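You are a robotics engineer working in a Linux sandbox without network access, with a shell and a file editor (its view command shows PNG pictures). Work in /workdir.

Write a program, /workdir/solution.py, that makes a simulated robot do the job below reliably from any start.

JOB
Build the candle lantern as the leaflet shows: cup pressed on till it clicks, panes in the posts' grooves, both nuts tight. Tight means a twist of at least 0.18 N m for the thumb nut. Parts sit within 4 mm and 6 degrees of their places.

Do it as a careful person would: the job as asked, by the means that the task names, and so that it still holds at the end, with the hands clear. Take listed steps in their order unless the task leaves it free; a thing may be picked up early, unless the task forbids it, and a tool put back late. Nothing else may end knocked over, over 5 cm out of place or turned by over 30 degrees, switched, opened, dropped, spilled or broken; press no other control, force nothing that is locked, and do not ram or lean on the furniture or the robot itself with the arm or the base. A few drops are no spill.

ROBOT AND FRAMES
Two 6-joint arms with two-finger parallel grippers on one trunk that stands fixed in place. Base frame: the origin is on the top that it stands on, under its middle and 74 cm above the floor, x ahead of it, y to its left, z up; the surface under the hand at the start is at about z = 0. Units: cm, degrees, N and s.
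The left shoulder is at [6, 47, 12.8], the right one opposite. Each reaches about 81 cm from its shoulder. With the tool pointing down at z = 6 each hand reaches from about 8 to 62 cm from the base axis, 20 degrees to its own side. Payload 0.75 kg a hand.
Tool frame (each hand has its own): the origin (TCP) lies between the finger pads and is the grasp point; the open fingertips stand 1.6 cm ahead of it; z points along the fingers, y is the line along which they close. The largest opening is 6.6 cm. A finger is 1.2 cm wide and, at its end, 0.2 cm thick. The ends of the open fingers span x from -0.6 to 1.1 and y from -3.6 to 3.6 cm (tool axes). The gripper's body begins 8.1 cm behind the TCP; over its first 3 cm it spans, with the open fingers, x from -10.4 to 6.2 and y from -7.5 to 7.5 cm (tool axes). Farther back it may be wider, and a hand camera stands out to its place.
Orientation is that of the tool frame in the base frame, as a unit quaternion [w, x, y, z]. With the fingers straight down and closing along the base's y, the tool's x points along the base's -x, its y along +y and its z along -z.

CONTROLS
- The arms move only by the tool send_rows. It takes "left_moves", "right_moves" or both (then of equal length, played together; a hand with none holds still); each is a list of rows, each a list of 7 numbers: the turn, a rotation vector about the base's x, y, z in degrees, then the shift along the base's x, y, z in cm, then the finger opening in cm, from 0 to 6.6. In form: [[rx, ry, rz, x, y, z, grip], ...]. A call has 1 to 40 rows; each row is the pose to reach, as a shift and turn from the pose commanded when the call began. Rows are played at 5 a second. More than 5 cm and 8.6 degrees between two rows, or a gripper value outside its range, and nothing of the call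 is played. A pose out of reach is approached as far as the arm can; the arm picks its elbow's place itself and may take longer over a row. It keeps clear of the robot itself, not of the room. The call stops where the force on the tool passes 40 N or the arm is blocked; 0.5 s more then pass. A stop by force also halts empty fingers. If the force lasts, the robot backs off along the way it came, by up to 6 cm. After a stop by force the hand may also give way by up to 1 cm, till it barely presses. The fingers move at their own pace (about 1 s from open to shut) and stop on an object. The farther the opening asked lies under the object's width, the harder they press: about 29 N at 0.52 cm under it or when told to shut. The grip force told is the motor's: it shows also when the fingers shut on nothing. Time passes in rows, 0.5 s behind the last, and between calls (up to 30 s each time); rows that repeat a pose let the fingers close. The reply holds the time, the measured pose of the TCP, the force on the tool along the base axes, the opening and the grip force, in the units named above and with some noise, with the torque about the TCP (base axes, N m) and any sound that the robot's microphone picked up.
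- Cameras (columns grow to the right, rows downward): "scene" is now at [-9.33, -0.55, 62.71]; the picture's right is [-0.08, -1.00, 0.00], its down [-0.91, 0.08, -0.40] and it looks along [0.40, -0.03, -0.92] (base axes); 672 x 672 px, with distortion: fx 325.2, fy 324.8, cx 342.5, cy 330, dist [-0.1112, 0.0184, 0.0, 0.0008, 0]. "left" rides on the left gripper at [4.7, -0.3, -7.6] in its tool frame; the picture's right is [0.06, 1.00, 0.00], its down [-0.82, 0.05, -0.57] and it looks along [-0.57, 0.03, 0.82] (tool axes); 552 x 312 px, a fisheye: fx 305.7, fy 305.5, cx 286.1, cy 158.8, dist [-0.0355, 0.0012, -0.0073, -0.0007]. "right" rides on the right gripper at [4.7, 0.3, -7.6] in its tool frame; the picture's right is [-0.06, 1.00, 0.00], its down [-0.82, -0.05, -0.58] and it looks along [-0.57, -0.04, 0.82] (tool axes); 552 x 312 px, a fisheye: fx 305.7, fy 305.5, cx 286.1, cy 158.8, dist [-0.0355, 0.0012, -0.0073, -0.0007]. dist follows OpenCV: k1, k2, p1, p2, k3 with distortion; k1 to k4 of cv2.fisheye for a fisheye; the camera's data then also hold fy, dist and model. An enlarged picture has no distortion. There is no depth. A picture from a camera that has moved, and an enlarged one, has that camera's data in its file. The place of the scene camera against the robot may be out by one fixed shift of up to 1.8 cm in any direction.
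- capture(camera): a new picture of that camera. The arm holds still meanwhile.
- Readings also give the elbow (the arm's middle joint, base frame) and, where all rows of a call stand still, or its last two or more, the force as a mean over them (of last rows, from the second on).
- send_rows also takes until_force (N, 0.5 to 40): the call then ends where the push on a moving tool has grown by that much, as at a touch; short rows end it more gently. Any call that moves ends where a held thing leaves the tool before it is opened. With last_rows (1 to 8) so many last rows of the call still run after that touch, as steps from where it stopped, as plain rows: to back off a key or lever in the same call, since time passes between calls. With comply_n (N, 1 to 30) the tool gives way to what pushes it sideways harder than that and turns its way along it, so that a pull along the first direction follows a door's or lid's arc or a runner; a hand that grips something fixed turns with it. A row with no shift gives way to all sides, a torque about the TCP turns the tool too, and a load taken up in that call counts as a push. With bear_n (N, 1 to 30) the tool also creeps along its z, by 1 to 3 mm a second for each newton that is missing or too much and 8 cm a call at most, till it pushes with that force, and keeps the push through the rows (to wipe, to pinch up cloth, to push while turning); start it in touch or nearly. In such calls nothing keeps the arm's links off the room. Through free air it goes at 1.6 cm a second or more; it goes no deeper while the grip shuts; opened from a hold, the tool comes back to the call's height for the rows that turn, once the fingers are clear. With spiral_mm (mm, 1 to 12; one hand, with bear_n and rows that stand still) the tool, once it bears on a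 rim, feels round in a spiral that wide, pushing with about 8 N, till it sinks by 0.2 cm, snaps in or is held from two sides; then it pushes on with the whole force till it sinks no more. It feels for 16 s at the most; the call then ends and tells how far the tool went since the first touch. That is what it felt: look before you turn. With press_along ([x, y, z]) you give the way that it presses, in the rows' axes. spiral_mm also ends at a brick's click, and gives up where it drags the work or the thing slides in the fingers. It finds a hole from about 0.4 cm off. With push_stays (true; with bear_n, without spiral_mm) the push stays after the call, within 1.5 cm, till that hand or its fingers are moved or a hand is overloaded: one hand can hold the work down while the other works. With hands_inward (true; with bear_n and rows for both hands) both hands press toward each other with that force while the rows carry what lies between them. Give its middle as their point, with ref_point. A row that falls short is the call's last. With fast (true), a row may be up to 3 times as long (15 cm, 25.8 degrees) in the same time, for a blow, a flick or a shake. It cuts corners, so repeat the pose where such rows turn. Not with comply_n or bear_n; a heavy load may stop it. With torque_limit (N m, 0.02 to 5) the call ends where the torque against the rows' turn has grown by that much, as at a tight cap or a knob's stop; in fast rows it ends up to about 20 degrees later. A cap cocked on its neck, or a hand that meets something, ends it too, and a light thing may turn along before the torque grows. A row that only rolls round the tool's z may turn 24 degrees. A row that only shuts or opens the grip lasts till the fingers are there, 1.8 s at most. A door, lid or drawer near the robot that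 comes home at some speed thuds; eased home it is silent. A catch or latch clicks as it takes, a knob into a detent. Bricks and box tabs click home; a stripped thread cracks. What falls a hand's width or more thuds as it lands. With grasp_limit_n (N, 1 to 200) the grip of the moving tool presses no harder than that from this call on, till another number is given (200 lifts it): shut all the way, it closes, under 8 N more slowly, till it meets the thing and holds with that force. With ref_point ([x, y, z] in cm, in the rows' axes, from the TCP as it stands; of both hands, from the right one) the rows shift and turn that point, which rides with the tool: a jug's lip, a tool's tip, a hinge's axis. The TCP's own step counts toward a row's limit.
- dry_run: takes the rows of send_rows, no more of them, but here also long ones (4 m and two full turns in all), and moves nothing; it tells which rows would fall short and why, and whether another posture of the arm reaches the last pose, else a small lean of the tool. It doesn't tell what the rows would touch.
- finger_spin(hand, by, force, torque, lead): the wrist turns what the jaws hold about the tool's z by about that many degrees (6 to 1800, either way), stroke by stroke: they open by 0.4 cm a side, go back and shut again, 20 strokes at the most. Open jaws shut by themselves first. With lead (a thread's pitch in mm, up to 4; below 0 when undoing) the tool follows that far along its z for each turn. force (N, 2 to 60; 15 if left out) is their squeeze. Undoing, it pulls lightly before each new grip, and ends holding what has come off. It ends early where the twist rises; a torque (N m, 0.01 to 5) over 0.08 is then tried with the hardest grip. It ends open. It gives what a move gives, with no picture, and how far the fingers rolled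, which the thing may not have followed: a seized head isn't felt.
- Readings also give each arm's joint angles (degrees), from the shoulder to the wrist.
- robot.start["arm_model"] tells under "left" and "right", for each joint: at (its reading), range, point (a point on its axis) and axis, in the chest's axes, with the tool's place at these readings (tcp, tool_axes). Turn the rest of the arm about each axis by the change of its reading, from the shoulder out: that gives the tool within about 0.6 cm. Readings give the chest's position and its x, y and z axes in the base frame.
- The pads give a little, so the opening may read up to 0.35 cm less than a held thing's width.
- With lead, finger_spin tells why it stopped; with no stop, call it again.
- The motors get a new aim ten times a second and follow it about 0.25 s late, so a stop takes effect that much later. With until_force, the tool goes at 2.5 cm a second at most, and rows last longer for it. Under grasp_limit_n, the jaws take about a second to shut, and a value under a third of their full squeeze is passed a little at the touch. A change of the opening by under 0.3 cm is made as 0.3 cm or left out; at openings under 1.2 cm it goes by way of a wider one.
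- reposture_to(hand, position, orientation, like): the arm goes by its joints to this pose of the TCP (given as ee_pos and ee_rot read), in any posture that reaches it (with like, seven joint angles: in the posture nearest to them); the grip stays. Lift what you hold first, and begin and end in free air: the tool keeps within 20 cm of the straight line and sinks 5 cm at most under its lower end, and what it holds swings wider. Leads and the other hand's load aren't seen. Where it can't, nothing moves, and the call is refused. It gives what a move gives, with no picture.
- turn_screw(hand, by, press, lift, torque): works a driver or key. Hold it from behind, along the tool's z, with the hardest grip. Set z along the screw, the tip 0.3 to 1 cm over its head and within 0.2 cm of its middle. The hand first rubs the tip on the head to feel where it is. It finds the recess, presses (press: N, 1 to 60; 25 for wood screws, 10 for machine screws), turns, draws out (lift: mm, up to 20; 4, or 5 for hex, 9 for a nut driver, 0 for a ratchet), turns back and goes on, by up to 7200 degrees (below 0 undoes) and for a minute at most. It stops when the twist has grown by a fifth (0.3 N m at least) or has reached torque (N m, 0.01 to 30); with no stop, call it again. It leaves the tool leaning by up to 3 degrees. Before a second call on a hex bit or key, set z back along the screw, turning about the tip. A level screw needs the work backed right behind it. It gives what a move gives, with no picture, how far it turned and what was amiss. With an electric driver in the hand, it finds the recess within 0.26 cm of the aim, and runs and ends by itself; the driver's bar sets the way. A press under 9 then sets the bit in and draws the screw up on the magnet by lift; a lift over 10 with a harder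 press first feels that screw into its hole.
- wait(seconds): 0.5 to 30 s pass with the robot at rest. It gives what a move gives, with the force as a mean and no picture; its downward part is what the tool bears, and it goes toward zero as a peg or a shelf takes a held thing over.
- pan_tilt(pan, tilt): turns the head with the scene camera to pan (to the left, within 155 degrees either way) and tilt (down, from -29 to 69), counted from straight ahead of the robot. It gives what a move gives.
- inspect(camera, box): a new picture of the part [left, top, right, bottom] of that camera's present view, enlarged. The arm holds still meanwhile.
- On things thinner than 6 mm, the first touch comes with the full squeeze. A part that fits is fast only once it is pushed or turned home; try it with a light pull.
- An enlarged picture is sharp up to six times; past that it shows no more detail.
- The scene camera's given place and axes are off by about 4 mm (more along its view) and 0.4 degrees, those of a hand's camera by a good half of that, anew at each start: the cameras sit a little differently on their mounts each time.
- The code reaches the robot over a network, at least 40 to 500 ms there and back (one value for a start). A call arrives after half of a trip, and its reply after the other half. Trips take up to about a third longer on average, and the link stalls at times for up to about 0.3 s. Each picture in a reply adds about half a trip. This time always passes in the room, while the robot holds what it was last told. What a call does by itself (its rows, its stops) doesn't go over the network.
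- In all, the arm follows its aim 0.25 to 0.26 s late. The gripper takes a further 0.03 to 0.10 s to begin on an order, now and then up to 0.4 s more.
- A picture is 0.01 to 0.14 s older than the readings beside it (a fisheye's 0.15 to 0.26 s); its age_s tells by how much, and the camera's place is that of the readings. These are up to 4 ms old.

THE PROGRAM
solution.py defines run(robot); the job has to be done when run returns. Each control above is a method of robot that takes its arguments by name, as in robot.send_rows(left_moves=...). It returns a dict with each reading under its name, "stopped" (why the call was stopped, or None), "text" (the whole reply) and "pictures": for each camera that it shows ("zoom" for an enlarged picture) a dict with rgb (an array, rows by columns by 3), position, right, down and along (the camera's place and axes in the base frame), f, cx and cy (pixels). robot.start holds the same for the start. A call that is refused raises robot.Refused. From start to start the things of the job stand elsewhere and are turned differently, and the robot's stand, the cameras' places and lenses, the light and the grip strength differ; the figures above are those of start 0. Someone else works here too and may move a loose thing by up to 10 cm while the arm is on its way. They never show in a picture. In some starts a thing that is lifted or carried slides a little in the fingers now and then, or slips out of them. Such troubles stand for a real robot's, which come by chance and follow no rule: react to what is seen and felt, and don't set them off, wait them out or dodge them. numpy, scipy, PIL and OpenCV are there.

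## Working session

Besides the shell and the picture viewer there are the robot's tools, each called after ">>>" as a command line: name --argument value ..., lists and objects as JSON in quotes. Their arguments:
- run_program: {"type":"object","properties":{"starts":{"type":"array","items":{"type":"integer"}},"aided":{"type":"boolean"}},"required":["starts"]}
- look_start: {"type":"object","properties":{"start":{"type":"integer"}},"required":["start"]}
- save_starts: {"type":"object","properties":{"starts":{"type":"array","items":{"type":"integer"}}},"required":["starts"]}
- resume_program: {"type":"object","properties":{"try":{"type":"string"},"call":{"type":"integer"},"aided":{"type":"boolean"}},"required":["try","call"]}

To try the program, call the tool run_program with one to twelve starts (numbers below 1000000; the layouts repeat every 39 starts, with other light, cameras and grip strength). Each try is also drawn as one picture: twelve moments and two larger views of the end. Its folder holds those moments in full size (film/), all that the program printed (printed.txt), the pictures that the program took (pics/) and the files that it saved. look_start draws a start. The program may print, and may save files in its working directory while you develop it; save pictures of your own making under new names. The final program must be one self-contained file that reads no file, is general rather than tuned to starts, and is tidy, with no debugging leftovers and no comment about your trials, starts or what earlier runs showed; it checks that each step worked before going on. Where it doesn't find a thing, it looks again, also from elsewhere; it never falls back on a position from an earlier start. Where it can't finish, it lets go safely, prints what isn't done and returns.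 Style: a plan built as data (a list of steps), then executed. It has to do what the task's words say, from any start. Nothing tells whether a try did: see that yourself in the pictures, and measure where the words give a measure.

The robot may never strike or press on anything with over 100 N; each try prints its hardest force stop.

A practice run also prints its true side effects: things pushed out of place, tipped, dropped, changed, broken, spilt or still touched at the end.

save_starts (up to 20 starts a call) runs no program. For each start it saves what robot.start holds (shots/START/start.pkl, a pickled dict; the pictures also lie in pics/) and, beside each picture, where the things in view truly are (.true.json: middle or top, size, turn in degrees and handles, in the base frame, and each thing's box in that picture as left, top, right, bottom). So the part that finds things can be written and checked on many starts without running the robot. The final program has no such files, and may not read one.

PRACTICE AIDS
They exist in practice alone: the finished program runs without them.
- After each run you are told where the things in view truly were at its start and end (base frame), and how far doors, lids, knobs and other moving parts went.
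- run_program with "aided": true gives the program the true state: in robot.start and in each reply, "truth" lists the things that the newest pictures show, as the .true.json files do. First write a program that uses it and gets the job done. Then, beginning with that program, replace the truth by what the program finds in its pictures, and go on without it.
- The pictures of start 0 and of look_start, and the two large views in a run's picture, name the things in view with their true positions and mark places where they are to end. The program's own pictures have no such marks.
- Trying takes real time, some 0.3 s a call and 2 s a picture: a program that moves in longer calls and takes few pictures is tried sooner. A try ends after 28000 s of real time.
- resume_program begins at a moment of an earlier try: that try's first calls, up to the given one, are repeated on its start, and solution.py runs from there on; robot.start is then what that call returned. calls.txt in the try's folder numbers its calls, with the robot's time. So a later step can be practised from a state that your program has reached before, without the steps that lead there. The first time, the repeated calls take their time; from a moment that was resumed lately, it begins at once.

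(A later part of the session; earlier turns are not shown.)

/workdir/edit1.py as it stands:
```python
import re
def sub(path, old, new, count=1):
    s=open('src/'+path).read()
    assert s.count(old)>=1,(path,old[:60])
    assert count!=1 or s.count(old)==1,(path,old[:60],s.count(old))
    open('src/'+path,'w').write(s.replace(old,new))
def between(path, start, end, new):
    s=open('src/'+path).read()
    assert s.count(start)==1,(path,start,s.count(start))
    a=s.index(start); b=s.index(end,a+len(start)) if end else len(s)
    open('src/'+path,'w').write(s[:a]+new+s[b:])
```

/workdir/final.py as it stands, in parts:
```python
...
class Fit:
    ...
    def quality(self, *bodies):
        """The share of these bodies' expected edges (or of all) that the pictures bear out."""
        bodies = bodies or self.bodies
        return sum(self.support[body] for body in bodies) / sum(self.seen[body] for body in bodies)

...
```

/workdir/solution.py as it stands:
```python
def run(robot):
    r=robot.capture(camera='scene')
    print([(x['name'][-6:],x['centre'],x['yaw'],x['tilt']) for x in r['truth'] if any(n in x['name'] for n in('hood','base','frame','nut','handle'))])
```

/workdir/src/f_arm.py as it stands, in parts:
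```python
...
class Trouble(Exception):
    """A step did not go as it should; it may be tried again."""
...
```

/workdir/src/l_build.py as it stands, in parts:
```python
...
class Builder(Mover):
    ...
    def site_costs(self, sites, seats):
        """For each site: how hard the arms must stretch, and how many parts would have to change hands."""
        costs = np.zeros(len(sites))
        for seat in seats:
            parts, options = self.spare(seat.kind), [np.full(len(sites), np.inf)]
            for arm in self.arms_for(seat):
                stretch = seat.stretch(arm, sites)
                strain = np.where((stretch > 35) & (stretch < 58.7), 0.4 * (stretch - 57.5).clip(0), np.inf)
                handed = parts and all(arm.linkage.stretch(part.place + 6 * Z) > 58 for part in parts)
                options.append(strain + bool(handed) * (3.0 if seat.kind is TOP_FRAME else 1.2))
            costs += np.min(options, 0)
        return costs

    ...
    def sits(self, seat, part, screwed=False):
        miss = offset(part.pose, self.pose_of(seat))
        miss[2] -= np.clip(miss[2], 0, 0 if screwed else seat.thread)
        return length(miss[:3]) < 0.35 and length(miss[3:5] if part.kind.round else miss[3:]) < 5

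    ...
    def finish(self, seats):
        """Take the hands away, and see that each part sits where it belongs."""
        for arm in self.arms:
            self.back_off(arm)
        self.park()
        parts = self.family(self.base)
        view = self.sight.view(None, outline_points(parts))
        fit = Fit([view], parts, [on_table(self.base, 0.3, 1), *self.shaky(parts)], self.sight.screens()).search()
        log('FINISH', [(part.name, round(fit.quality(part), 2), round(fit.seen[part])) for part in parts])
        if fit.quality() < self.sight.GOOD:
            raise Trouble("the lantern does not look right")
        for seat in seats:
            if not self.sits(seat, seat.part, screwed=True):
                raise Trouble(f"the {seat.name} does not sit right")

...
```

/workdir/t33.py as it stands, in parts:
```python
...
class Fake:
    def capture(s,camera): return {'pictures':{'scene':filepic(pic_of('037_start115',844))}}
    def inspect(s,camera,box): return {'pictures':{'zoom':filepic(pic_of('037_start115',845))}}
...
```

```bash
cd /workdir && cat src/k_move.py
```

```text
# ---------------------------------------------------------------- moving parts about

TILTS = (0, 15, -15, 30, -30, 42)
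LEANS = (0, 6, -6, 12, -12)
LANTERN = lantern_shape()


class Way:
    """How a part gets somewhere: by which arm, with which pose of the tool on it, and to which pose."""

    def __init__(self, cost, part, arm, grip, goal):
        self.cost, self.part, self.arm, self.grip, self.goal = cost, part, arm, grip, goal


def cheapest(ways):
    return min((way for way in ways if way and way.cost < np.inf), key=lambda way: way.cost, default=None)


class Mover(Workshop):

    def grip_cost(self, space, kind, tool, rise):
        """How awkward it is to have the tool at a part, and to come and go there; infinite where it cannot be."""
        postures = []
        if apply(tool, space.hand.cloud)[:, 2].min() < 0.1:
            return np.inf
        for frame in (tool, kind.clear_of(tool), shifted(tool, rise * Z)):
            postures.append(space.linkage.solve(frame))
            if postures[-1] is None or abs(postures[-1][5] - postures[0][5]) > 45:
                return np.inf
        clearance = min(space.clearance(joints, table=False) for joints in postures)
        if clearance < 0.2:
            return np.inf
        cramped = max(0, 12.5 - length((apply(tool, space.hand.cloud) - space.linkage.shoulder)[:, :2]).min())
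        failures = sum(length(offset(tool, other) * [1, 1, 1, 0.1, 0.1, 0.1]) < 2 for other in space.arm.failed)
        return 1 / clearance + (postures[0][5] / 180)**2 + (postures[0][3] / 45)**2 + cramped / 2 + failures

    def way(self, part, goal, rise=2.5, tilts=LEANS):
        """The best way to take a part from where it stands to goal, turned any way that looks the same."""
        kind, ways = part.kind, []
        for arm in self.arms:
            space, costs = self.space(arm, [part, *self.rig.bodies()], opening=kind.opening), {}

            def cost(tool, height):
                key = (np.round(tool, 2) + 0.0).tobytes()
                if key not in costs:
                    costs[key] = self.grip_cost(space, kind, tool, height)
                return costs[key]

            for tilt in tilts:
                for grip in kind.grips(tilt):
                    taking = cost(part.pose @ grip, self.lift_for(part)) + (tilt / 20)**2
                    for turn in np.arange(0, 360, kind.period) if taking < np.inf else ():
                        turned = goal @ flat(0, 0, turn)
                        ways.append(Way(taking + cost(turned @ grip, rise), part, arm, grip, turned))
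                if cheapest(way for way in ways if way.arm is arm):
                    break
        return cheapest(ways)

    def takes(self, arm, part, frame, site):
        """Whether an arm could take a part at this pose from straight above, with the lantern built at a site."""
        space = self.space(arm, [part, *self.rig.bodies(), *self.family(self.base)],
                           [Body("lantern", LANTERN, site)], opening=part.kind.opening)
        return any(self.grip_cost(space, part.kind, frame @ grip, 2.5) < 1.5 for grip in part.kind.grips(0))

    def gets_at(self, part, also=()):
        """Whether some hand can take a part where it stands, also among further things."""
        spaces = [self.space(arm, [part, *self.rig.bodies()], also, opening=part.kind.opening) for arm in self.arms]
        return any(self.grip_cost(space, part.kind, part.pose @ grip, 2.5) < np.inf
                   for tilt in TILTS for space in spaces for grip in part.kind.grips(tilt))

    def lift_for(self, part):
        return 3.5 if part.rack or part.parent else 2.5

    # ------------------------------------------------------------ taking and letting go

    def spot(self, arm, part, shift):
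        """Look with an arm's camera at a part that stands in a rack or on the table, or lies askew."""
        views, bodies, loose = [self.sight.view(arm)], [part], [on_table(part, shift, 4 * shift)]
        if part.parent:
            bodies, loose = [part, part.parent], [Loose(part, 0.05, 1.0), on_table(part.parent, shift / 2, shift)]
        elif part.askew:
            views, loose = [*views, self.sight.view(None, outline_points([part]))], [anyhow(part, shift, 4 * shift)]
        if not self.sight.measure(arm, views, bodies, loose):
            if part.lost and (part.rack or part.fallen()):
                self.doubt(part)
            raise Trouble(f"the {part.name} is not where it was")
        if part.kind is CORNER_POST and part.parent and self.sight.find_grooves(views[0], part):
            raise Trouble("the post's grooves face another way")

    def hover(self, arm, tools):
        """Go to the first of these poses that is in reach and clear of things."""
        self.park(self.other(arm))
        space = self.space(arm)
        postures = [arm.linkage.solve(tool, Linkage.STRETCH + 0.4) for tool in tools]
        self.go(arm, next((joints for joints in postures if space.clearance(joints) > 0.5), postures[-1]))

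    def pick(self, way):
        part, arm, grip = way.part, way.arm, way.grip
        kind, rig = part.kind, self.rig
        arm.opening = kind.opening
        self.hover(arm, [kind.clear_of(part.pose @ grip, spare) for spare in (4.5, 3.0, 1.8, 0.8)])
        self.spot(arm, part, 0.6)
        arm.failed.append(part.pose @ grip)
        rig.slide(arm, kind.clear_of(part.pose @ grip, 0.5))
        rig.settle(arm, kind.clear_of(part.pose @ grip, 0.5), within=0.15)
        self.spot(arm, part, 0.15)
        tool = part.pose @ grip
        rig.slide(arm, tool @ pose(-0.8 * Z), 1.0)
        if rig.creep(arm, tool, step=0.4, way=tool[:3, 2]) > 0.4:
            raise Trouble(f"the fingers do not get round the {part.name}")
        rig.settle(arm, tool, within=0.1)
        self.close_on(arm, part, grip)

    def close_on(self, arm, part, grip):
        """Shut the fingers on a part, and lift it."""
        kind, rig = part.kind, self.rig
        rig.grip([arm], 0.0)
        if not kind.width_in(grip) * 0.7 - 0.12 < arm.width < kind.width_in(grip) + 0.3:
            raise Trouble(f"the fingers missed the {part.name}")
        del arm.failed[-1:]
        lift, held_at = self.lift_for(part), pose(kind.point)
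        slack = offset(inv(arm.hand.pose) @ part.pose @ grip @ held_at, held_at) * [1, 0, 1, 0, 1, 0]
        part.grip, part.home, part.askew = grip, (part.parent, part.local), False
        part.parent, arm.held = arm.hand, part
        part.local = moved(held_at, slack) @ inv(held_at) @ inv(grip)
        rig.slide(arm, shifted(arm.hand.pose, lift * Z), 0.8)

    def in_hand(self, arm, slack=1.0):
        """The held part, as loose as the fingers leave it; their pads keep a pane flat."""
        part = arm.held
        pivot, across = apply(inv(part.local), part.kind.point), min(slack, 0.6) if part.kind is GLASS else slack
        return Loose(part, (0.15 * slack, 0.04 * across, 0.15 * slack), (0.4 * across, 1.5 * slack, 0.4 * across), pivot,
                     arm.hand.pose[:3, :3])

    def sunk(self, part):
        """How far a held part has slid down from where it was gripped."""
        return (apply(inv(part.local), part.kind.point) - apply(part.grip, part.kind.point))[2]

    def look_in_hand(self, arm):
        """Find how the held part lies in the fingers, where it may have slid down, swung or sagged."""
        part, pivot = arm.held, pose(arm.held.kind.point)
        points, first, down = outline_points([part]), part.local, -part.pose[2, :3]
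        views = [self.sight.view(arm), self.sight.view(None, np.r_[points, points - part.kind.overlap * Z])]
        places = [first @ pose(drop * down) for drop in np.arange(0, part.kind.overlap, 0.9) - self.sunk(part)]
        quality = self.sight.likeliest(views, [part], places, lambda: self.in_hand(arm, 2.5))
        best = part.local
        for swing in [angle * side * axis for angle in (9, 18) for axis in (Y, X * 0.7) for side in (1, -1)]:
            if quality > 0.66:
                break
            places = [pivot @ pose(axes=rot(swing)) @ inv(pivot) @ best @ pose(drop * down) for drop in (0, 1.2, -1.2)]
            quality = self.sight.likeliest(views, [part], [part.local, *places], lambda: self.in_hand(arm, 2.5))
        log('INHAND', part.name, 'sunk %.2f' % self.sunk(part), offset(part.local, first), round(quality, 2))
        if quality < 0.4:
            part.local = first
            raise Trouble(f"the {part.name} is not to be seen in the fingers")

    def bring(self, arm, goal):
        """Take the held part near a goal, with room under it in case it slides, and look how it lies."""
        part, sag = arm.held, arm.held.kind.overlap - self.sunk(arm.held) - 0.8
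        self.park(self.other(arm))
        inward = unit((arm.linkage.shoulder - goal[:3, 3]) * [1, 1, 0])
        for room in (max(sag, 1.5), 0.0):
            space = self.space(arm, sag=room)
            postures = (arm.linkage.solve(shifted(goal, aside * inward + rise * Z) @ inv(part.local))
                        for aside in range(0, 21, 4) for rise in (room + 1.5, room + 0.5, room / 2, 0.0))
            try:
                route = space.route(next(joints for joints in postures if space.clearance(joints) > 1.2))
            except (Trouble, StopIteration):
                continue
            self.rig.travel({arm: route}, 3.5)
            break
        self.look_in_hand(arm)

    def lower(self, arm, goal):
        """Bring the held part down at goal till it rests there."""
        part = arm.held

        def tool(height):
            return shifted(goal, height * Z) @ inv(part.local)

        self.bring(arm, shifted(goal, 3.5 * Z))
        self.hover(arm, [tool(3.5), tool(2.5)])
        self.rig.creep(arm, tool(0.8), part.local[:3, 3], 1.0)
        self.rig.creep(arm, tool(-1.0), part.local[:3, 3], 0.25)

    def release(self, arm, parent=None):
        """Open the fingers, and draw them back off the part."""
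        part, tool, spare = arm.held, arm.hand.pose, 0.8 + max(0, -self.sunk(arm.held))
        part.attach(parent)
        arm.held = None
        self.rig.grip([arm], part.kind.opening)
        self.rig.settle(arm, tool, within=0.3)
        self.rig.slide(arm, part.kind.clear_of(tool, spare), 1.0)

    def put_down(self, arm, goal):
        part = arm.held
        self.lower(arm, goal)
        self.release(arm)
        part.pose = shifted(goal, (part.place - goal[:3, 3]) * [1, 1, 0])
        self.spot(arm, part, 0.4)

    def grip_anew(self, arm):
        """Stand the held part on the table, and slide the eased fingers back to where they had gripped it."""
        part, rig, space = arm.held, self.rig, self.space(arm, [arm.held])
        spots = (spot @ part.kind.resting(np.eye(3)) for spot in self.free_spots(part, arm))
        spot = next((spot for spot in spots if all(self.grip_cost(space, part.kind, spot @ grip, 3.5) < 3
                                                   for grip in (part.grip, inv(part.local)))), None)
        if spot is None:
            raise Trouble(f"there is no room to grip the {part.name} anew")
        self.lower(arm, spot)
        tool = part.pose @ part.grip
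        rig.grip([arm], 0.0, grasp_limit_n=1.5)
        try:
            rig.creep(arm, tool, step=0.4)
        finally:
            rig.grip([arm], 0.0, grasp_limit_n=200)
        part.local = inv(part.grip)
        rig.slide(arm, shifted(arm.hand.pose, 2.5 * Z), 0.8)

    # ------------------------------------------------------------ making room

    def free_spots(self, part, arm, keep_out=()):
        """Poses on the table where a part is in nobody's way and within an arm's easy reach, nearest first."""
        middle = 0.44 * self.other(self.glazier()).pedestal.place + 0.56 * self.glazier().pedestal.place + 10 * X
        places = np.mgrid[8:52:2.0, -50:50:2.0, 0:1].reshape(3, -1).T
        reach = arm.linkage.stretch(places + (part.kind.height + 4) * Z)
        easy = (reach < 57.5) & (length((places - arm.linkage.shoulder)[:, :2]) > 24)
        crowding = (17 + part.shape.bounds[1][0] / 1.5 - length(places - middle)).clip(0)
        costs = length(places - part.place) + 8 * crowding + 3 * (reach - 53).clip(0)
        others = [(thing.shape.block_around if isinstance(thing, Part) else thing.shape, thing.pose)
                  for thing in self.things if thing not in (part, *self.rig.bodies())]
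        others += [(BASE.shape.block_around, frame) for frame in keep_out]
        for place in places[easy][np.argsort(costs[easy])]:
            for turn in [0] if part.kind.round else (0, 45, 90, 135):
                frame = flat(*place[:2], yaw_of(part.pose) + turn)
                if self.sight.over_table(place, 8) and all(gap(part.shape.block_around, frame, *other) > 2.9
                                                           for other in others):
                    yield frame

    def shift(self, part, arm, keep_out=()):
        """Move a part to a free spot at which an arm can take it; keep_out are poses that the base will pass."""
        ways, tried = [], []
        for goal in self.free_spots(part, arm, keep_out):
            if (all(length(goal[:3, 3] - place) > 3.5 for place in tried)
                    and self.takes(arm, part, goal, keep_out[-1] if keep_out else self.base.pose)):
                tried.append(goal[:3, 3])
                ways.append(self.way(part, goal, tilts=TILTS))
                if len(tried) == 20 or (cheapest(ways) and cheapest(ways).cost < 2 + len(tried) / 3):
                    break
        way = cheapest(ways)
        if not way:
            raise Trouble(f"there is no way to move the {part.name}")
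        log('SHIFT', part.name, way.arm.side, round(way.cost, 1), part.place[:2].round(), way.goal[:2, 3])
        self.pick(way)
        self.put_down(way.arm, way.goal)

    # ------------------------------------------------------------ moving the base

    def look_at_base(self, arm):
        views = [self.sight.view(None, outline_points([self.base]))] + ([self.sight.view(arm)] if arm else [])
        if not self.sight.measure(arm, views, self.family(self.base), [on_table(self.base, 0.4, 1.5)]):
            raise Trouble("the base is not where it should be")

    def carry_base(self, carry):
        rig, base = self.rig, self.base
        for arm in self.arms:
            arm.opening = 3.0
            self.go(arm, arm.linkage.solve(carry.tool(arm, base.pose) @ pose(-5.5 * Z)))
            self.look_at_base(arm)
        for arm in self.arms:
            self.look_at_base(arm)
            rig.slide(arm, carry.tool(arm, base.pose))
            rig.settle(arm, carry.tool(arm, base.pose), within=0.1)
        rig.grip(self.arms, 0.0)
        if any(abs(arm.width - 0.5) > 0.3 for arm in self.arms):
            raise Trouble("the fingers missed a rod")
        poses, paths = carry.poses, {}
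        for arm in self.arms:
            slack = inv(carry.tool(arm, poses[0])) @ arm.hand.pose
            paths[arm] = [arm.linkage.solve(carry.tool(arm, frame) @ slack, 60) for frame in poses[1:]]
            if any(joints is None for joints in paths[arm]):
                raise Trouble(f"the {arm.side} hand does not reach")
        for leg, stride, end in ((slice(1), 0.5, 1), (slice(1, -1), 1.2, -2), (slice(-1, None), 0.4, -1)):
            rig.travel({arm: path[leg] for arm, path in paths.items()}, stride)
            base.pose = poses[end]
        rig.travel({arm: path[-1:] for arm, path in paths.items()})
        rig.grip(self.arms, 3.0)
        rig.travel({arm: [arm.linkage.solve(arm.hand.pose @ pose(-5.5 * Z))] for arm in self.arms}, 1.0)
        self.look_at_base(None)


class Carry:
    """A way for both hands to carry the base, each by the top of a rod, to another site."""

    HOLDS = sorted(product((0, -25, 25), (35, 22, 52, 68)), key=lambda hold: abs(hold[0]) / 2 + abs(hold[1] - 35))

    def __init__(self, shop, site, side, turn, lift, turning):
        self.shop, self.site, self.turn, self.lift = shop, site, turn, lift
        self.sides, self.holds = dict(zip(shop.arms, (side, -side))), {}
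        start, (early, late) = shop.base.pose, turning
        shift = site[:3, 3] - start[:3, 3]
        shares = np.linspace(0, 1, int(length(shift) / 2.5 + abs(turn) / 10) + 2)
        high = [moved(start, np.r_[shift * share + lift * Z, turn * np.clip((share - early) / (late - early), 0, 1) * Z])
                for share in shares]
        self.poses = [start, *high, shifted(high[-1], -lift * Z)]

    @classmethod
    def options(cls, shop, site):
        """The left hand takes the rod that ends up on its side."""
        turns = [(side, yaw_of(site) % 180 - 90 - wrap(yaw_of(shop.base.pose) - 90 * side)) for side in (1, -1)]
        for lift, (side, turn), turning in product((1.5, 3.5, 6.0), sorted(turns, key=lambda item: abs(item[1])),
                                                   ((0, 1), (0.5, 1), (0, 0.5))):
            if abs(turn) < 130:
                yield cls(shop, site, side, turn, lift, turning)

    def tool(self, arm, base_pose, hold=None):
        """The tool at its rod; a hold is the fingers' heading against the arm's own, and their tilt."""
        place, (heading, tilt) = apply(base_pose, (self.sides[arm] * ROD, 0, ROD_TOP - 1.5)), hold or self.holds[arm]
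        return pose(place, hand_down(bearing_of(arm, place) + heading, tilt)) @ pose((-PAD, 0, -0.2))

    def in_the_way(self):
        """The things that the base would come too near."""
        shop, found = self.shop, []
        for thing in shop.things:
            if thing not in shop.rig.bodies() and not thing.rides_on(shop.base):
                gaps = [gap(BASE.shape, frame, thing.shape, thing.pose) for frame in self.poses]
                if gaps[-1] < 1.3 or min(gaps[2:-1]) < min(1.2, gaps[1] - 0.05):
                    found.append(thing)
        return found

    def tracks(self, arm, without):
        """The holds that an arm can keep all the way, each with the poses of its tool."""
        shop, load, ends = self.shop, self.shop.family(self.shop.base), [self.poses[0], self.poses[-1]]
        space = shop.space(arm, [*load, *without, *shop.rig.bodies()], opening=3.0)
        for hold in self.HOLDS:
            tools = ([self.tool(arm, frame, hold) @ pose(-5.5 * Z) for frame in ends]
                     + [self.tool(arm, frame, hold) for frame in self.poses])
            if (all(arm.linkage.allowed(arm.linkage.joints_told(tool, 57.5), 8) for tool in tools)
                    and all(gap(space.hand, tool, part.shape, frame @ part.local) > 0.5
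                            for frame, tool in zip(ends + self.poses, tools) for part in load[1:])
                    and all(space.clearance(arm.linkage.solve(tool)) > 1.0 for tool in tools)):
                yield hold, tools

    def find_holds(self, without):
        """Choose holds with which the hands keep clear of each other; gives whether there are any."""
        hand, (left, right) = hand_shape(3.0), self.shop.arms
        for (one, tools), (other, others) in product(*[islice(self.tracks(arm, without), 5) for arm in (left, right)]):
            if all(gap(hand, a, hand, b) > 1.5 for a, b in zip(tools, others)):
                self.holds = {left: one, right: other}
                return True
        return False
```

```bash
cd /workdir && cat > e2.py <<'EOF'
from edit1 import *
sub('l_build.py','''        for seat in seats:
            if not self.sits(seat, seat.part, screwed=True):
                raise Trouble(f"the {seat.name} does not sit right")
''','''        for seat in seats:
            if fit.seen[seat.part] > 40 and (fit.quality(seat.part) < 0.35 or not self.sits(seat, seat.part, screwed=True)):
                raise Trouble(f"the {seat.name} does not sit right")
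''')
sub('l_build.py','''"""Take the hands away, and see that each part sits where it belongs."""''','''"""Take the hands away, and see that each part that shows sits where it belongs."""''')
EOF
python3 e2.py && python3 build.py && cp final.py solution.py && cat src/f_arm.py
```

```text
2979 lines; long: []


# ---------------------------------------------------------------- moving the arms

class Trouble(Exception):
    """A step did not go as it should; it may be tried again."""


class Play:
    """The dead bands of an arm's joints: how far an aim must lead its joint before friction lets it go."""

    HALF = np.array([0.17, 0.8, 0.38, 0.18, 0.26, 0.15])
    SCATTER = np.array([0.06, 0.15, 0.15, 0.08, 0.13, 0.1])

    def __init__(self):
        self.bands = np.c_[np.zeros(6), self.HALF]  # middle and half width
        self.doubt = np.array([np.diag([1.0, 0.1]) * half**2 for half in self.HALF])

    def lead(self, way):
        return self.bands[:, 0] + way * self.bands[:, 1]

    def learn(self, way, short, travel):
        """Take in how far the joints, last moving that way, have stopped short."""
        growth = np.c_[self.SCATTER**2 * (0.15 + travel / 2), self.HALF**2 * travel / 2000]
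        doubt = self.doubt + growth[:, None] * np.eye(2)
        row = np.c_[np.ones(6), way]
        spread = np.einsum("jab,jb->ja", doubt, row)
        gain = np.abs(way)[:, None] * spread / (np.sum(spread * row, 1) + self.SCATTER**2)[:, None]
        self.bands = self.bands + gain * short[:, None]
        self.bands[:, 1] = self.bands[:, 1].clip(0.3 * self.HALF, 2 * self.HALF)
        self.doubt = doubt - gain[:, :, None] * spread[:, None]


class Arm:
    """One arm: where it is, what it was told, and what it holds."""

    def __init__(self, start, side):
        self.side, self.linkage, self.play = side, Linkage(start, side), Play()
        self.hand = Body(side + " hand")
        self.limbs = [Body(side + " limb", limb_shape(3.2, span)) for span in self.linkage.lengths[:2]]
        self.pedestal = Body(side + " pedestal", pedestal_shape(), flat(*self.linkage.shoulder[:2]))
        self.note(start)
        self.mount = inv(self.linkage.told(self.joints)) @ camera_pose(start["pictures"][side])
        self.camera = Body(side + " camera", None, self.mount, self.hand)
        self.aim, self.way = self.joints, np.zeros(6)
        self.opening, self.held = WIDE, None
        self.failed = []  # poses of the tool at which a grip has not come about

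    def note(self, reply):
        self.width, self.squeeze = reply[self.side + "_grip_width"], reply[self.side + "_grip_force"]
        self.force = np.array(reply[self.side + "_ft_force"])
        self.moment = np.array(reply[self.side + "_moment"])
        self.hand.shape = hand_shape(round(self.width, 1))
        self.stand(self.linkage.read(reply, self.side))

    def stand(self, joints):
        self.joints = joints
        self.hand.pose = self.linkage.real(joints)
        for limb, frame in zip(self.limbs, self.linkage.limb_poses(joints)):
            limb.pose = frame

    def aims(self, path):
        """Aims that lead the joints along a path: they go to the middle of the joints' play, then ahead of the joints."""
        at, aims = self.joints, []
        self.way = np.zeros(6)
        for joints in (at, *path):
            self.way, at = (self.way + (joints - at) / 0.06).clip(-1, 1), joints
            aims.append(joints + self.play.lead(self.way))
        return aims

    def rows(self, aims, openings=None):
        origin = self.linkage.told(self.aim)
        return [[*np.roll(offset(self.linkage.told(aim), origin), 3).tolist(), opening]
                for aim, opening in zip(aims, openings or [self.opening] * len(aims))]

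    def line(self, goal, start=None):
        """Joint angles along the straight way to goal, or None where a part of it is out of reach."""
        start = self.hand.pose if start is None else start
        step = offset(goal, start)
        count = int(max(length(step[:3]) / 1.5, length(step[3:]) / 5)) + 1
        path = [self.linkage.solve(moved(start, step * k / count), self.linkage.STRETCH + 0.5)
                for k in range(1, count + 1)]
        return None if any(joints is None for joints in path) else path


def spread(paths, stride):
    """Paths that are played together ({arm: postures}) in steps of stride cm at most, without their starts."""
    dense = {arm: [] for arm in paths}
    for legs in zip(*map(pairwise, paths.values())):
        count = max(arm.linkage.rows_for(*leg, stride) for arm, leg in zip(paths, legs))
        for arm, leg in zip(paths, legs):
            dense[arm] += list(np.linspace(*leg, count + 1)[1:])
    return dense


class Rig:
    """The robot's controls, with both arms kept track of."""

    def __init__(self, robot):
        self.robot = robot
        self.left, self.right = self.arms = [Arm(robot.start, side) for side in ("left", "right")]
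        self.heard = ""

    def bodies(self):
        return [body for arm in self.arms for body in (arm.hand, *arm.limbs)]

    def note(self, reply):
        for arm in self.arms:
            arm.note(reply)
        self.heard += "".join(line for line in reply["text"].splitlines() if line.startswith("heard"))
        return reply

    def send(self, aims, openings=None, **options):
        """Give the arms their aims ({arm: joint angles}), one a row."""
        moves = {arm.side + "_moves": arm.rows(path, openings) for arm, path in aims.items()}
        reply = self.note(self.robot.send_rows(**moves, **options))
        for arm, path in aims.items():
            arm.aim = path[-1]
            if reply["stopped"] or "out of reach" in reply["text"]:
                arm.aim, arm.way = arm.joints, np.zeros(6)
        return reply["stopped"]

    def drive(self, paths, stride=3.0, **options):
        """Lead arms together along their paths, at about stride cm a row; gives why they stopped, if they did."""
        paths = spread({arm: [arm.joints, *path] for arm, path in paths.items()}, stride)
        total = max(map(len, paths.values()))
        for first in range(0, total, 28):
            legs = {arm: [arm.joints, *path[first:first + 28]] for arm, path in paths.items()}
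            aims = spread({arm: [arm.aim, *arm.aims(leg[1:])] for arm, leg in legs.items()}, 4.1)
            rest = 2 * (first + 28 >= total)
            stopped = self.send({arm: path + path[-1:] * rest for arm, path in aims.items()}, **options)
            if stopped:
                return stopped
            for arm, leg in legs.items():
                arm.play.learn(arm.way, leg[-1] - arm.joints, length(leg[-1] - leg[0]))
        return None

    def travel(self, paths, stride=3.0):
        if self.drive(paths, stride):
            raise Trouble("a move was cut short")

    def grip(self, arms, opening, **options):
        for arm in arms:
            arm.opening = opening
        self.drive({arm: [arm.joints] for arm in arms}, **options)

    def ease(self, arm):
        """Take the aims to the middle of the joints' play, so that the arm neither pushes nor drifts when shaken."""
        self.drive({arm: [arm.joints]})

    def roll(self, arm, moves, **options):
        """Roll the tool and work the fingers, and leave the other joints be; moves are (turn, opening), one a row."""
        turns, openings = zip(*moves)
        arm.opening = openings[-1]
        return self.send({arm: [arm.aim + turn * np.eye(6)[5] for turn in np.cumsum(turns)]}, openings, **options)

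    def push(self, arm, joints, force):
        """From a posture in touch with something, push straight down on it with about a force."""
        lead = arm.linkage.give(joints, -force * Z)
        aim = joints + arm.play.lead((lead * Linkage.STIFFNESS).clip(-1, 1)) + lead
        return self.send({arm: spread({arm: [arm.aim, aim]}, 0.5)[arm] + [aim] * 3})

    def bear(self, arm, goal, force, stride):
        """Lead the tool straight to goal while it pushes with about a force."""
        path = arm.line(goal)
        if path is None:
            raise Trouble(f"the {arm.side} hand does not reach")
        self.lean(arm, path, force, stride)

    def lean(self, arm, path, force, stride):
        """Lead an arm through postures while its tool pushes with about a force."""
        aims = [aim + arm.linkage.give(joints, force) for aim, joints in zip(arm.aims(path)[1:], path)]
        aims = spread({arm: [arm.aim, *aims]}, stride)[arm] + aims[-1:] * 2
        if any(self.send({arm: aims[first:first + 40]}) for first in range(0, len(aims), 40)):
            raise Trouble("a push was cut short")

    def rub(self, arm, goal, radius, force):
        """Lead the tool twice round a small circle about goal, while it bears down with about a force."""
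        circle = ring(radius, 0, sides=12)
        path = [arm.linkage.solve(shifted(goal, shift), 60) for shift in (*circle, *circle[::-1], 0 * Z)]
        if any(joints is None for joints in path):
            raise Trouble(f"the {arm.side} hand does not reach")
        self.lean(arm, path, -force * Z, 1.0)

    def slide(self, arm, goal, stride=1.5):
        """Take the tool straight to goal."""
        path = arm.line(goal)
        if path is None:
            raise Trouble(f"the {arm.side} hand does not reach")
        self.travel({arm: path}, stride)

    def nudge(self, arm, goal, point, shift):
        """Shift a point of the tool, and take back a part of the tool's turn from goal."""
        at = arm.hand.pose @ pose(point)
        turn = offset(goal, at)[3:]
        roll = (turn @ at[:3, 2]) * at[:3, 2]
        turn = turn * (length(turn - roll) > 0.5) + roll * (length(turn - roll) <= 0.5) * (length(roll) > 0.12)
        self.slide(arm, moved(at, np.r_[shift, 0.6 * turn]) @ pose(-np.asarray(point)))

    def settle(self, arm, goal, point=(0, 0, 0), within=0.08, tries=6):
        """Correct until a point of the tool is where it belongs at goal."""
        for _ in range(tries):
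            miss = apply(goal, point) - apply(arm.hand.pose, point)
            if length(miss * [1, 1, 0.4]) < within:
                break
            self.nudge(arm, goal, point, miss)

    def creep(self, arm, goal, point=(0, 0, 0), step=0.3, push=7.0, way=-Z):
        """Go along way to goal in small steps, or till the resistance has grown by push; gives the way left."""
        free, bands, stalls, touched = [], arm.play.bands, 0, False
        while True:
            before = apply(arm.hand.pose, point)
            miss = apply(goal, point) - before
            left = miss @ way
            if left < 0.1 or stalls > push / 3 or (touched and free and -arm.force @ way > np.median(free) + push):
                arm.play.bands = bands
                return left
            ahead = np.clip(left, 0.15, step)
            self.nudge(arm, goal, point, (stalls == 0) * 0.8 * (miss - left * way) + ahead * way)
            stalls = 0 if (apply(arm.hand.pose, point) - before) @ way > 0.45 * ahead else stalls + 1
            touched = bool(stalls or (touched and free and -arm.force @ way > np.median(free) + 3))
            if not touched:
                free.append(-arm.force @ way)
                bands = arm.play.bands
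```

>>> run_program --starts '[187]'

```text
start 187: the program ran to its end; ended at 1763 s after 987 calls; force stops 1, the hardest at 40 N; side effects: none; picture: runs/069_start187/film.png
truly, at the start (base frame, cm): lantern base middle [34.9, -0.9, 9.5], turned 16.0 degrees; beeswax candle middle [25.8, -18.2, 3.5], turned -67.0 degrees; corner post middle [42.5, 30.4, 8.5], turned -90.0 degrees; glass pane middle [40.5, -24.4, 7.0], turned 0.0 degrees; corner post middle [42.5, 24.8, 8.5], turned 0.0 degrees; glass pane middle [40.5, -29.4, 7.0], turned 0.0 degrees; corner post middle [42.5, 19.2, 8.5], turned -90.0 degrees; glass pane middle [40.5, -34.6, 7.0], turned 0.0 degrees; corner post middle [42.5, 13.6, 8.5], turned 180.0 degrees; glass pane middle [40.5, -39.4, 7.0], turned 0.0 degrees; top frame middle [15.9, 30.4, 0.8], turned 8.0 degrees; copper hood middle [40.9, -17.0, 2.8], turned 171.0 degrees; strap handle middle [52.8, -48.1, 3.8], turned -169.0 degrees; candle cup middle [13.5, -13.7, 1.7], turned 33.0 degrees; thumb nut middle [21.4, -24.2, 0.8], turned -105.0 degrees; thumb nut middle [27.2, -41.3, 0.8], turned -110.0 degrees
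truly, at the end (base frame, cm): lantern base middle [16.3, -4.5, 9.5], turned 45.0 degrees; beeswax candle middle [16.3, -4.4, 7.1], turned -21.0 degrees; corner post middle [23.1, -4.4, 8.7], turned 135.0 degrees; glass pane middle [12.9, -7.8, 8.7], turned 135.0 degrees; corner post middle [16.4, -11.3, 8.7], turned 44.0 degrees; glass pane middle [19.8, -7.9, 8.7], turned 46.0 degrees; corner post middle [9.5, -4.5, 8.7], turned -45.0 degrees; glass pane middle [12.9, -1.0, 8.7], turned 45.0 degrees; corner post middle [16.3, 2.3, 8.7], turned -135.0 degrees; glass pane middle [19.7, -1.0, 8.7], turned 135.0 degrees; top frame middle [16.4, -4.6, 16.0], turned -135.0 degrees; copper hood middle [16.4, -4.7, 18.8], turned 135.0 degrees; strap handle middle [16.3, -4.6, 20.6], turned -135.0 degrees; candle cup middle [16.3, -4.5, 3.9], turned 35.0 degrees; thumb nut middle [10.3, -10.6, 17.9], turned 110.0 degrees; thumb nut middle [22.3, 1.5, 17.9], turned -80.0 degrees
press the cup on: the cup is not where it was
run nut 1 down: a move was cut short
the lantern is built
```

View /workdir/runs/069_start187/film.png

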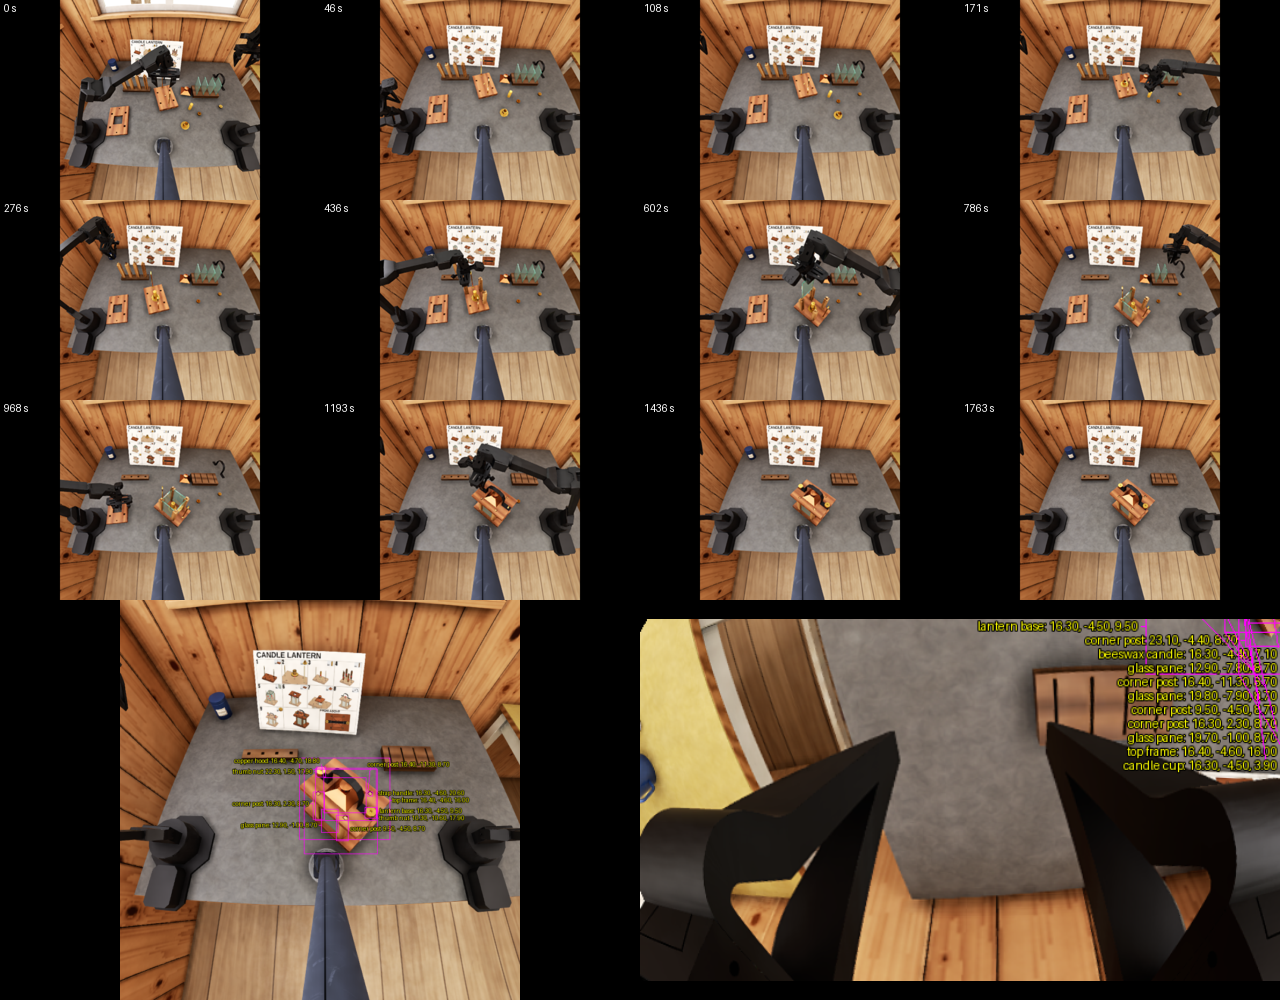

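```bash
cd /workdir && ls runs/069_start187 && cat runs/069_start187/printed.txt && grep -n -i "stop" runs/069_start187/calls.txt | head; sed -n 1,5p runs/069_start187/calls.txt | cut -c1-250
```

```text
calls.txt
film
film.png
pics
printed.txt
solution.py
press the cup on: the cup is not where it was
run nut 1 down: a move was cut short
the lantern is built
1 5.7 s send_rows
2 5.9 s capture
3 6.3 s capture
4 7.8 s pan_tilt
5 8.0 s capture
```

```bash
cd /workdir && awk '$2>1100 && $2<1480' runs/069_start187/calls.txt | awk '{printf "%s:%s:%s ", $1,$2,substr($4,1,4)} END{print ""}' | fold -w 200; ls runs/069_start187/pics | grep -v json | tail -60 | tr '\n' ' '; ls runs/069_start187/film
```

```text
676:1101.4:send 677:1108.0:send 678:1108.3:capt 679:1108.6:insp 680:1111.0:send 681:1111.3:capt 682:1111.6:insp 683:1114.6:send 684:1116.1:send 685:1116.3:capt 686:1116.6:insp 687:1119.2:send 688:1120
.7:send 689:1122.2:send 690:1122.6:capt 691:1122.9:insp 692:1125.0:send 693:1126.5:send 694:1128.1:send 695:1129.6:send 696:1131.1:send 697:1132.6:send 698:1134.1:send 699:1135.7:send 700:1137.8:send 
701:1138.0:capt 702:1138.3:insp 703:1145.0:send 704:1145.2:capt 705:1147.6:send 706:1149.1:send 707:1149.3:capt 708:1151.1:send 709:1152.6:send 710:1154.1:send 711:1155.6:send 712:1157.7:send 713:1162
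.3:send 714:1162.6:capt 715:1162.9:insp 716:1166.5:send 717:1166.7:capt 718:1167.0:insp 719:1169.8:send 720:1170.0:capt 721:1170.3:insp 722:1173.0:send 723:1174.5:send 724:1176.0:send 725:1177.5:send 
726:1179.4:send 727:1180.9:send 728:1182.4:send 729:1182.6:capt 730:1182.9:insp 731:1185.5:send 732:1187.2:send 733:1188.7:send 734:1190.2:send 735:1191.7:send 736:1193.2:send 737:1194.7:send 738:1196
.3:send 739:1197.8:send 740:1199.3:send 741:1200.8:send 742:1202.3:send 743:1204.4:send 744:1204.6:capt 745:1204.9:insp 746:1212.4:send 747:1212.6:capt 748:1214.7:send 749:1216.2:send 750:1217.8:send 
751:1218.0:capt 752:1219.9:send 753:1221.4:send 754:1222.9:send 755:1224.5:send 756:1226.5:send 757:1231.2:send 758:1231.4:capt 759:1231.7:insp 760:1234.1:send 761:1234.3:capt 762:1234.6:insp 763:1237
.5:send 764:1239.0:send 765:1239.2:capt 766:1239.4:insp 767:1241.9:send 768:1243.4:send 769:1244.9:send 770:1246.5:send 771:1248.0:send 772:1249.5:send 773:1251.0:send 774:1252.5:send 775:1254.0:send 
776:1255.5:send 777:1257.6:send 778:1257.8:capt 779:1258.1:insp 780:1261.0:send 781:1266.2:send 782:1271.8:send 783:1271.9:capt 784:1272.2:insp 785:1275.2:send 786:1278.3:send 787:1279.8:send 788:1281
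.9:send 789:1284.0:send 790:1286.2:send 791:1287.7:send 792:1293.2:send 793:1293.5:capt 794:1295.5:send 795:1301.5:send 796:1301.7:capt 797:1301.9:insp 798:1304.9:send 799:1308.0:send 800:1309.5:send 
801:1311.1:send 802:1312.6:send 803:1314.2:send 804:1315.7:send 805:1324.6:send 806:1333.5:send 807:1333.7:capt 808:1334.0:insp 809:1336.7:send 810:1338.2:send 811:1339.7:send 812:1348.6:send 813:1357
.6:send 814:1357.8:capt 815:1358.1:insp 816:1360.9:send 817:1362.5:send 818:1364.0:send 819:1365.5:send 820:1367.0:send 821:1376.1:send 822:1385.4:send 823:1385.7:capt 824:1386.0:insp 825:1388.7:send 
826:1390.2:send 827:1399.2:send 828:1408.1:send 829:1408.3:capt 830:1408.6:insp 831:1411.4:send 832:1412.9:send 833:1414.5:send 834:1416.0:send 835:1417.5:send 836:1419.0:send 837:1422.7:send 838:1426
.6:send 839:1426.8:capt 840:1427.1:insp 841:1429.9:send 842:1435.8:send 843:1440.8:send 844:1441.1:capt 845:1441.4:insp 846:1444.3:send 847:1447.4:send 848:1448.9:send 849:1450.5:send 850:1452.0:send 
851:1461.8:send 852:1471.5:send 853:1471.7:capt 854:1471.9:insp 855:1474.5:send 856:1476.1:send 857:1477.5:send 858:1479.1:send 
736_zoom.png 739_right.png 740_zoom.png 744_right.png 745_zoom.png 756_right.png 757_zoom.png 759_right.png 762_right.png 769_right.png 770_zoom.png 772_right.png 773_zoom.png 775_right.png 776_zoom.png 784_right.png 785_zoom.png 800_right.png 801_zoom.png 803_right.png 807_right.png 814_right.png 815_zoom.png 817_right.png 818_zoom.png 821_right.png 822_zoom.png 835_right.png 836_zoom.png 840_left.png 841_zoom.png 850_scene.png 853_left.png 854_zoom.png 864_left.png 865_zoom.png 871_left.png 872_zoom.png 881_left.png 882_zoom.png 887_left.png 888_zoom.png 897_left.png 898_zoom.png 903_right.png 904_zoom.png 912_right.png 913_zoom.png 920_right.png 921_zoom.png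 927_right.png 928_zoom.png 933_right.png 934_zoom.png 940_right.png 941_zoom.png 979_right.png 980_zoom.png 984_left.png 985_zoom.png 00_0s.png
01_46s.png
02_108s.png
03_171s.png
04_276s.png
05_436s.png
06_602s.png
07_786s.png
08_968s.png
09_1193s.png
10_1436s.png
11_1763s.png
```

```bash
cd /workdir && grep -h -B1 -A3 "STOPPED" runs/058_*/log.txt runs/063_*/log.txt | cut -c1-220 | head -80
```

```text
[630 1196s] look l OK frame 0.88/212 | hand [ 0.    0.    0.01 -0.01 -0.03  0.  ] | frame [-0.01 -0.02 -0.    0.    0.   -0.03] 0.1s
[636 1208s] STOPPED stopped in row 7 (left hand): the held thing left the tool; the commanded pose is now the measured one
[636 1208s] EXTRA ['stopped in row 7 (left hand): the held thing left the tool; the commanded pose is now the measured one'] ["left joints allow a turn about the tool's z of", 'stopped in row 7 (left hand)']
[636 1208s] PRINT put the top frame on: a move was cut short
[640 1215s] still base 0.68 1.0 [-0.02  0.01]
--
[683 1132s] look r OK nut 0.75/75 | hand [ 0.   -0.    0.01  0.    0.01 -0.  ] | nut [-0.    0.02 -0.    0.   -0.   -0.  ] 0.1s
[691 1146s] STOPPED stopped in row 7 (right hand): the held thing left the tool; the commanded pose is now the measured one
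[691 1146s] EXTRA ['heard: thud', 'stopped in row 7 (right hand): the held thing left the tool; the commanded pose is now the measured one'] ["right joints allow a turn about the tool's z of", 'heard', 'stopped in row 7 
[691 1146s] PRINT set nut 1 on its rod: a move was cut short
[694 1153s] still base 0.79 1.0 [-0.01 -0.02]
--
[1048 1942s] look r OK nut 0.76/97 base 0.83/200 frame 0.84/341 hood 0.92/289 | hand [-0.05  0.03  0.   -0.   -0.08  0.06] | nut [-0.    0.01  0.02 -0.2   0.11  0.03] | base [ 0.    0.01 -0.   -0.    0.   -0.05] 1.3s
[1057 1961s] STOPPED stopped in row 4 (right hand): the held thing left the tool; the commanded pose is now the measured one
[1057 1961s] EXTRA ['stopped in row 4 (right hand): the held thing left the tool; the commanded pose is now the measured one'] ["right joints allow a turn about the tool's z of", 'stopped in row 4 (right hand)']
[1057 1961s] PRINT tighten the nuts: the fingers lose the nut
[1063 1974s] still base 0.78 1.0 [0.81 0.07]
--
[1074 1997s]    twist 0.23 80 [np.float64(0.09), np.float64(-0.06), np.float64(-0.15), np.float64(0.07)] w 1.09
[1079 2006s] STOPPED stopped in row 4 (right hand): the held thing left the tool; the commanded pose is now the measured one
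[1079 2006s] EXTRA ['stopped in row 4 (right hand): the held thing left the tool; the commanded pose is now the measured one'] ["right joints allow a turn about the tool's z of", 'stopped in row 4 (right hand)']
[1079 2006s] PRINT tighten the nuts: the fingers lose the nut
[1084 2018s] still base 0.76 1.0 [0.95 0.57]
--
[1087 2024s] look r OK nut 0.84/104 base 0.82/205 frame 0.87/314 hood 0.89/247 | hand [-0.    0.   -0.    0.01  0.   -0.  ] | nut [ 0.01 -0.    0.   -0.27  0.12  0.  ] | base [ 0.   -0.   -0.    0.    0.   -0.18] 1.1s
[1097 2044s] STOPPED stopped in row 4 (right hand): the held thing left the tool; the commanded pose is now the measured one
[1097 2044s] EXTRA ['stopped in row 4 (right hand): the held thing left the tool; the commanded pose is now the measured one'] ["right joints allow a turn about the tool's z of", 'stopped in row 4 (right hand)']
[1097 2044s] PRINT tighten the nuts: the fingers lose the nut
[1102 2055s] still base 0.77 1.0 [1.15 0.7 ]
--
[1105 2061s] look r OK nut 0.83/100 base 0.81/210 frame 0.84/309 hood 0.89/239 | hand [-0.   -0.   -0.    0.   -0.03  0.02] | nut [ 0.01  0.   -0.01  0.32 -0.06  0.02] | base [-0.   -0.   -0.    0.    0.   -0.12] 1.1s
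[1117 2085s] STOPPED stopped in row 4 (right hand): the held thing left the tool; the commanded pose is now the measured one
[1117 2085s] EXTRA ['stopped in row 4 (right hand): the held thing left the tool; the commanded pose is now the measured one'] ["right joints allow a turn about the tool's z of", 'stopped in row 4 (right hand)']
[1117 2085s] PRINT tighten the nuts: the fingers lose the nut
[1122 2096s] still base 0.78 1.0 [1.09 0.67]
--
[1125 2102s] look r OK nut 0.84/117 base 0.79/203 frame 0.85/315 hood 0.88/220 | hand [-0.02 -0.03  0.01 -0.01 -0.    0.  ] | nut [-0.    0.   -0.    0.24  0.09 -0.03] | base [ 0.01 -0.   -0.    0.   -0.   -0.14] 1.1s
[1132 2117s] STOPPED stopped in row 3 (right hand): the held thing left the tool; the commanded pose is now the measured one
[1132 2117s] EXTRA ['stopped in row 3 (right hand): the held thing left the tool; the commanded pose is now the measured one'] ["right joints allow a turn about the tool's z of", 'stopped in row 3 (right hand)']
[1132 2117s] PRINT tighten the nuts: the fingers lose the nut
[1137 2129s] still base 0.76 1.0 [1.22 0.33]
--
[625 963s] look l OK frame 0.93/214 | hand [-0.    0.    0.02 -0.   -0.06  0.  ] | frame [ 0.01  0.   -0.   -0.    0.    0.  ] 0.2s
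[631 973s] STOPPED stopped in row 6 (left hand): the held thing left the tool; the commanded pose is now the measured one
[631 973s] EXTRA ['stopped in row 6 (left hand): the held thing left the tool; the commanded pose is now the measured one'] ["left joints allow a turn about the tool's z of", 'stopped in row 6 (left hand)']
[631 973s] PRINT put the top frame on: a move was cut short
[635 979s] still base 0.66 1.0 [-0.02  0.  ]
--
[532 951s] look l OK frame 0.94/215 | hand [-0.    0.   -0.   -0.02  0.05 -0.  ] | frame [ 0.   -0.    0.    0.   -0.    0.02] 0.1s
[537 961s] STOPPED stopped in row 7 (left hand): the held thing left the tool; the commanded pose is now the measured one
[537 961s] EXTRA ['stopped in row 7 (left hand): the held thing left the tool; the commanded pose is now the measured one'] ["left joints allow a turn about the tool's z of", 'stopped in row 7 (left hand)']
[537 961s] PRINT put the top frame on: a move was cut short
[541 969s] still base 0.64 1.0 [-0.01  0.01]
--
[740 1197s] look r OK nut 0.90/77 | hand [-0.01 -0.   -0.01  0.    0.01  0.  ] | nut [ 0.03  0.01  0.   -0.   -0.    0.  ] 0.1s
[745 1206s] STOPPED stopped in row 7 (right hand): the held thing left the tool; the commanded pose is now the measured one
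[745 1206s] EXTRA ['stopped in row 7 (right hand): the held thing left the tool; the commanded pose is now the measured one'] ["right joints allow a turn about the tool's z of", 'stopped in row 7 (right hand)']
[745 1206s] PRINT set nut 1 on its rod: a move was cut short
[749 1213s] still base 0.8 1.0 [ 0. -0.]
```

```bash
cd /workdir && cat > solution.py <<'EOF'
def run(robot):
    print(robot.start["text"])
    robot.capture(camera="left")
    robot.inspect(camera="scene", box=[260,260,460,460])
EOF
```

```text
(no output)
```

>>> resume_program --try "069_start187" --call 787

```text
start 187: the program ran to its end; ended at 1281 s after 2 calls; force stops 1, the hardest at 40 N; side effects: none; picture: runs/070_start187/film.png
truly, at the start (base frame, cm): lantern base middle [34.9, -0.9, 9.5], turned 16.0 degrees; beeswax candle middle [25.8, -18.2, 3.5], turned -67.0 degrees; corner post middle [42.5, 30.4, 8.5], turned -90.0 degrees; glass pane middle [40.5, -24.4, 7.0], turned 0.0 degrees; corner post middle [42.5, 24.8, 8.5], turned 0.0 degrees; glass pane middle [40.5, -29.4, 7.0], turned 0.0 degrees; corner post middle [42.5, 19.2, 8.5], turned -90.0 degrees; glass pane middle [40.5, -34.6, 7.0], turned 0.0 degrees; corner post middle [42.5, 13.6, 8.5], turned 180.0 degrees; glass pane middle [40.5, -39.4, 7.0], turned 0.0 degrees; top frame middle [15.9, 30.4, 0.8], turned 8.0 degrees; copper hood middle [40.9, -17.0, 2.8], turned 171.0 degrees; strap handle middle [52.8, -48.1, 3.8], turned -169.0 degrees; candle cup middle [13.5, -13.7, 1.7], turned 33.0 degrees; thumb nut middle [21.4, -24.2, 0.8], turned -105.0 degrees; thumb nut middle [27.2, -41.3, 0.8], turned -110.0 degrees
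truly, at the end (base frame, cm): lantern base middle [15.7, -5.8, 9.5], turned 49.0 degrees; corner post middle [22.5, -5.3, 8.7], turned 139.0 degrees; glass pane middle [12.5, -9.3, 8.7], turned 138.0 degrees; corner post middle [16.1, -12.5, 8.7], turned 47.0 degrees; glass pane middle [19.4, -8.9, 8.7], turned 49.0 degrees; corner post middle [8.9, -6.1, 8.7], turned -41.0 degrees; glass pane middle [12.1, -2.4, 8.7], turned 48.0 degrees; corner post middle [15.3, 1.1, 8.7], turned -132.0 degrees; glass pane middle [18.8, -2.0, 8.7], turned 138.0 degrees; top frame middle [15.7, -5.7, 16.0], turned -131.0 degrees; copper hood middle [15.7, -5.8, 18.8], turned 139.0 degrees; strap handle middle [15.6, -5.8, 20.6], turned -131.0 degrees; candle cup middle [15.7, -5.8, 3.9], turned 38.0 degrees; thumb nut middle [10.1, -12.1, 18.5], turned -86.0 degrees; thumb nut middle [21.3, 0.6, 18.5], turned -59.0 degrees
t: 1279.8
left_ee_pos: [21.0, 0.48, 20.07]
left_ee_rot: [0.018, 0.687, 0.726, -0.02]
left_ft_force: [1.9, -5.1, 2.3]
left_mean force: [1.92, -6.94, 6.2]
left_moment: [0.22, 0.15, 0.0]
left_grip_width: 4.41
left_grip_force: 0.1
left_joint angles: [71.7, 24.7, 0.0, 60.6, 1.0, 91.8, -15.1]
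left_elbow: [11.59, 30.0, 37.61]
right_ee_pos: [26.96, -47.08, 38.7]
right_ee_rot: [0.009, -0.004, 1.0, 0.004]
right_ft_force: [-0.3, 0.5, -2.6]
right_mean force: [-1.31, -0.01, -3.06]
right_moment: [0.01, -0.24, 0.02]
right_grip_width: 4.52
right_grip_force: 0.0
right_joint angles: [-0.6, -20.6, 0.0, 79.1, 0.4, 120.6, -0.8]
right_elbow: [1.01, -46.9, 43.0]
left joints allow a turn about the tool's z of: [160.0, -190.0]
chest position: [-0.02, -0.02, 12.81]
chest axes: [[1.0, 0.0, 0.0], [0.0, 1.0, 0.0], [0.0, 0.0, 1.0]]
head pan, tilt: [0.1, 61.9]
stops so far: 1, the hardest at 40 N
```

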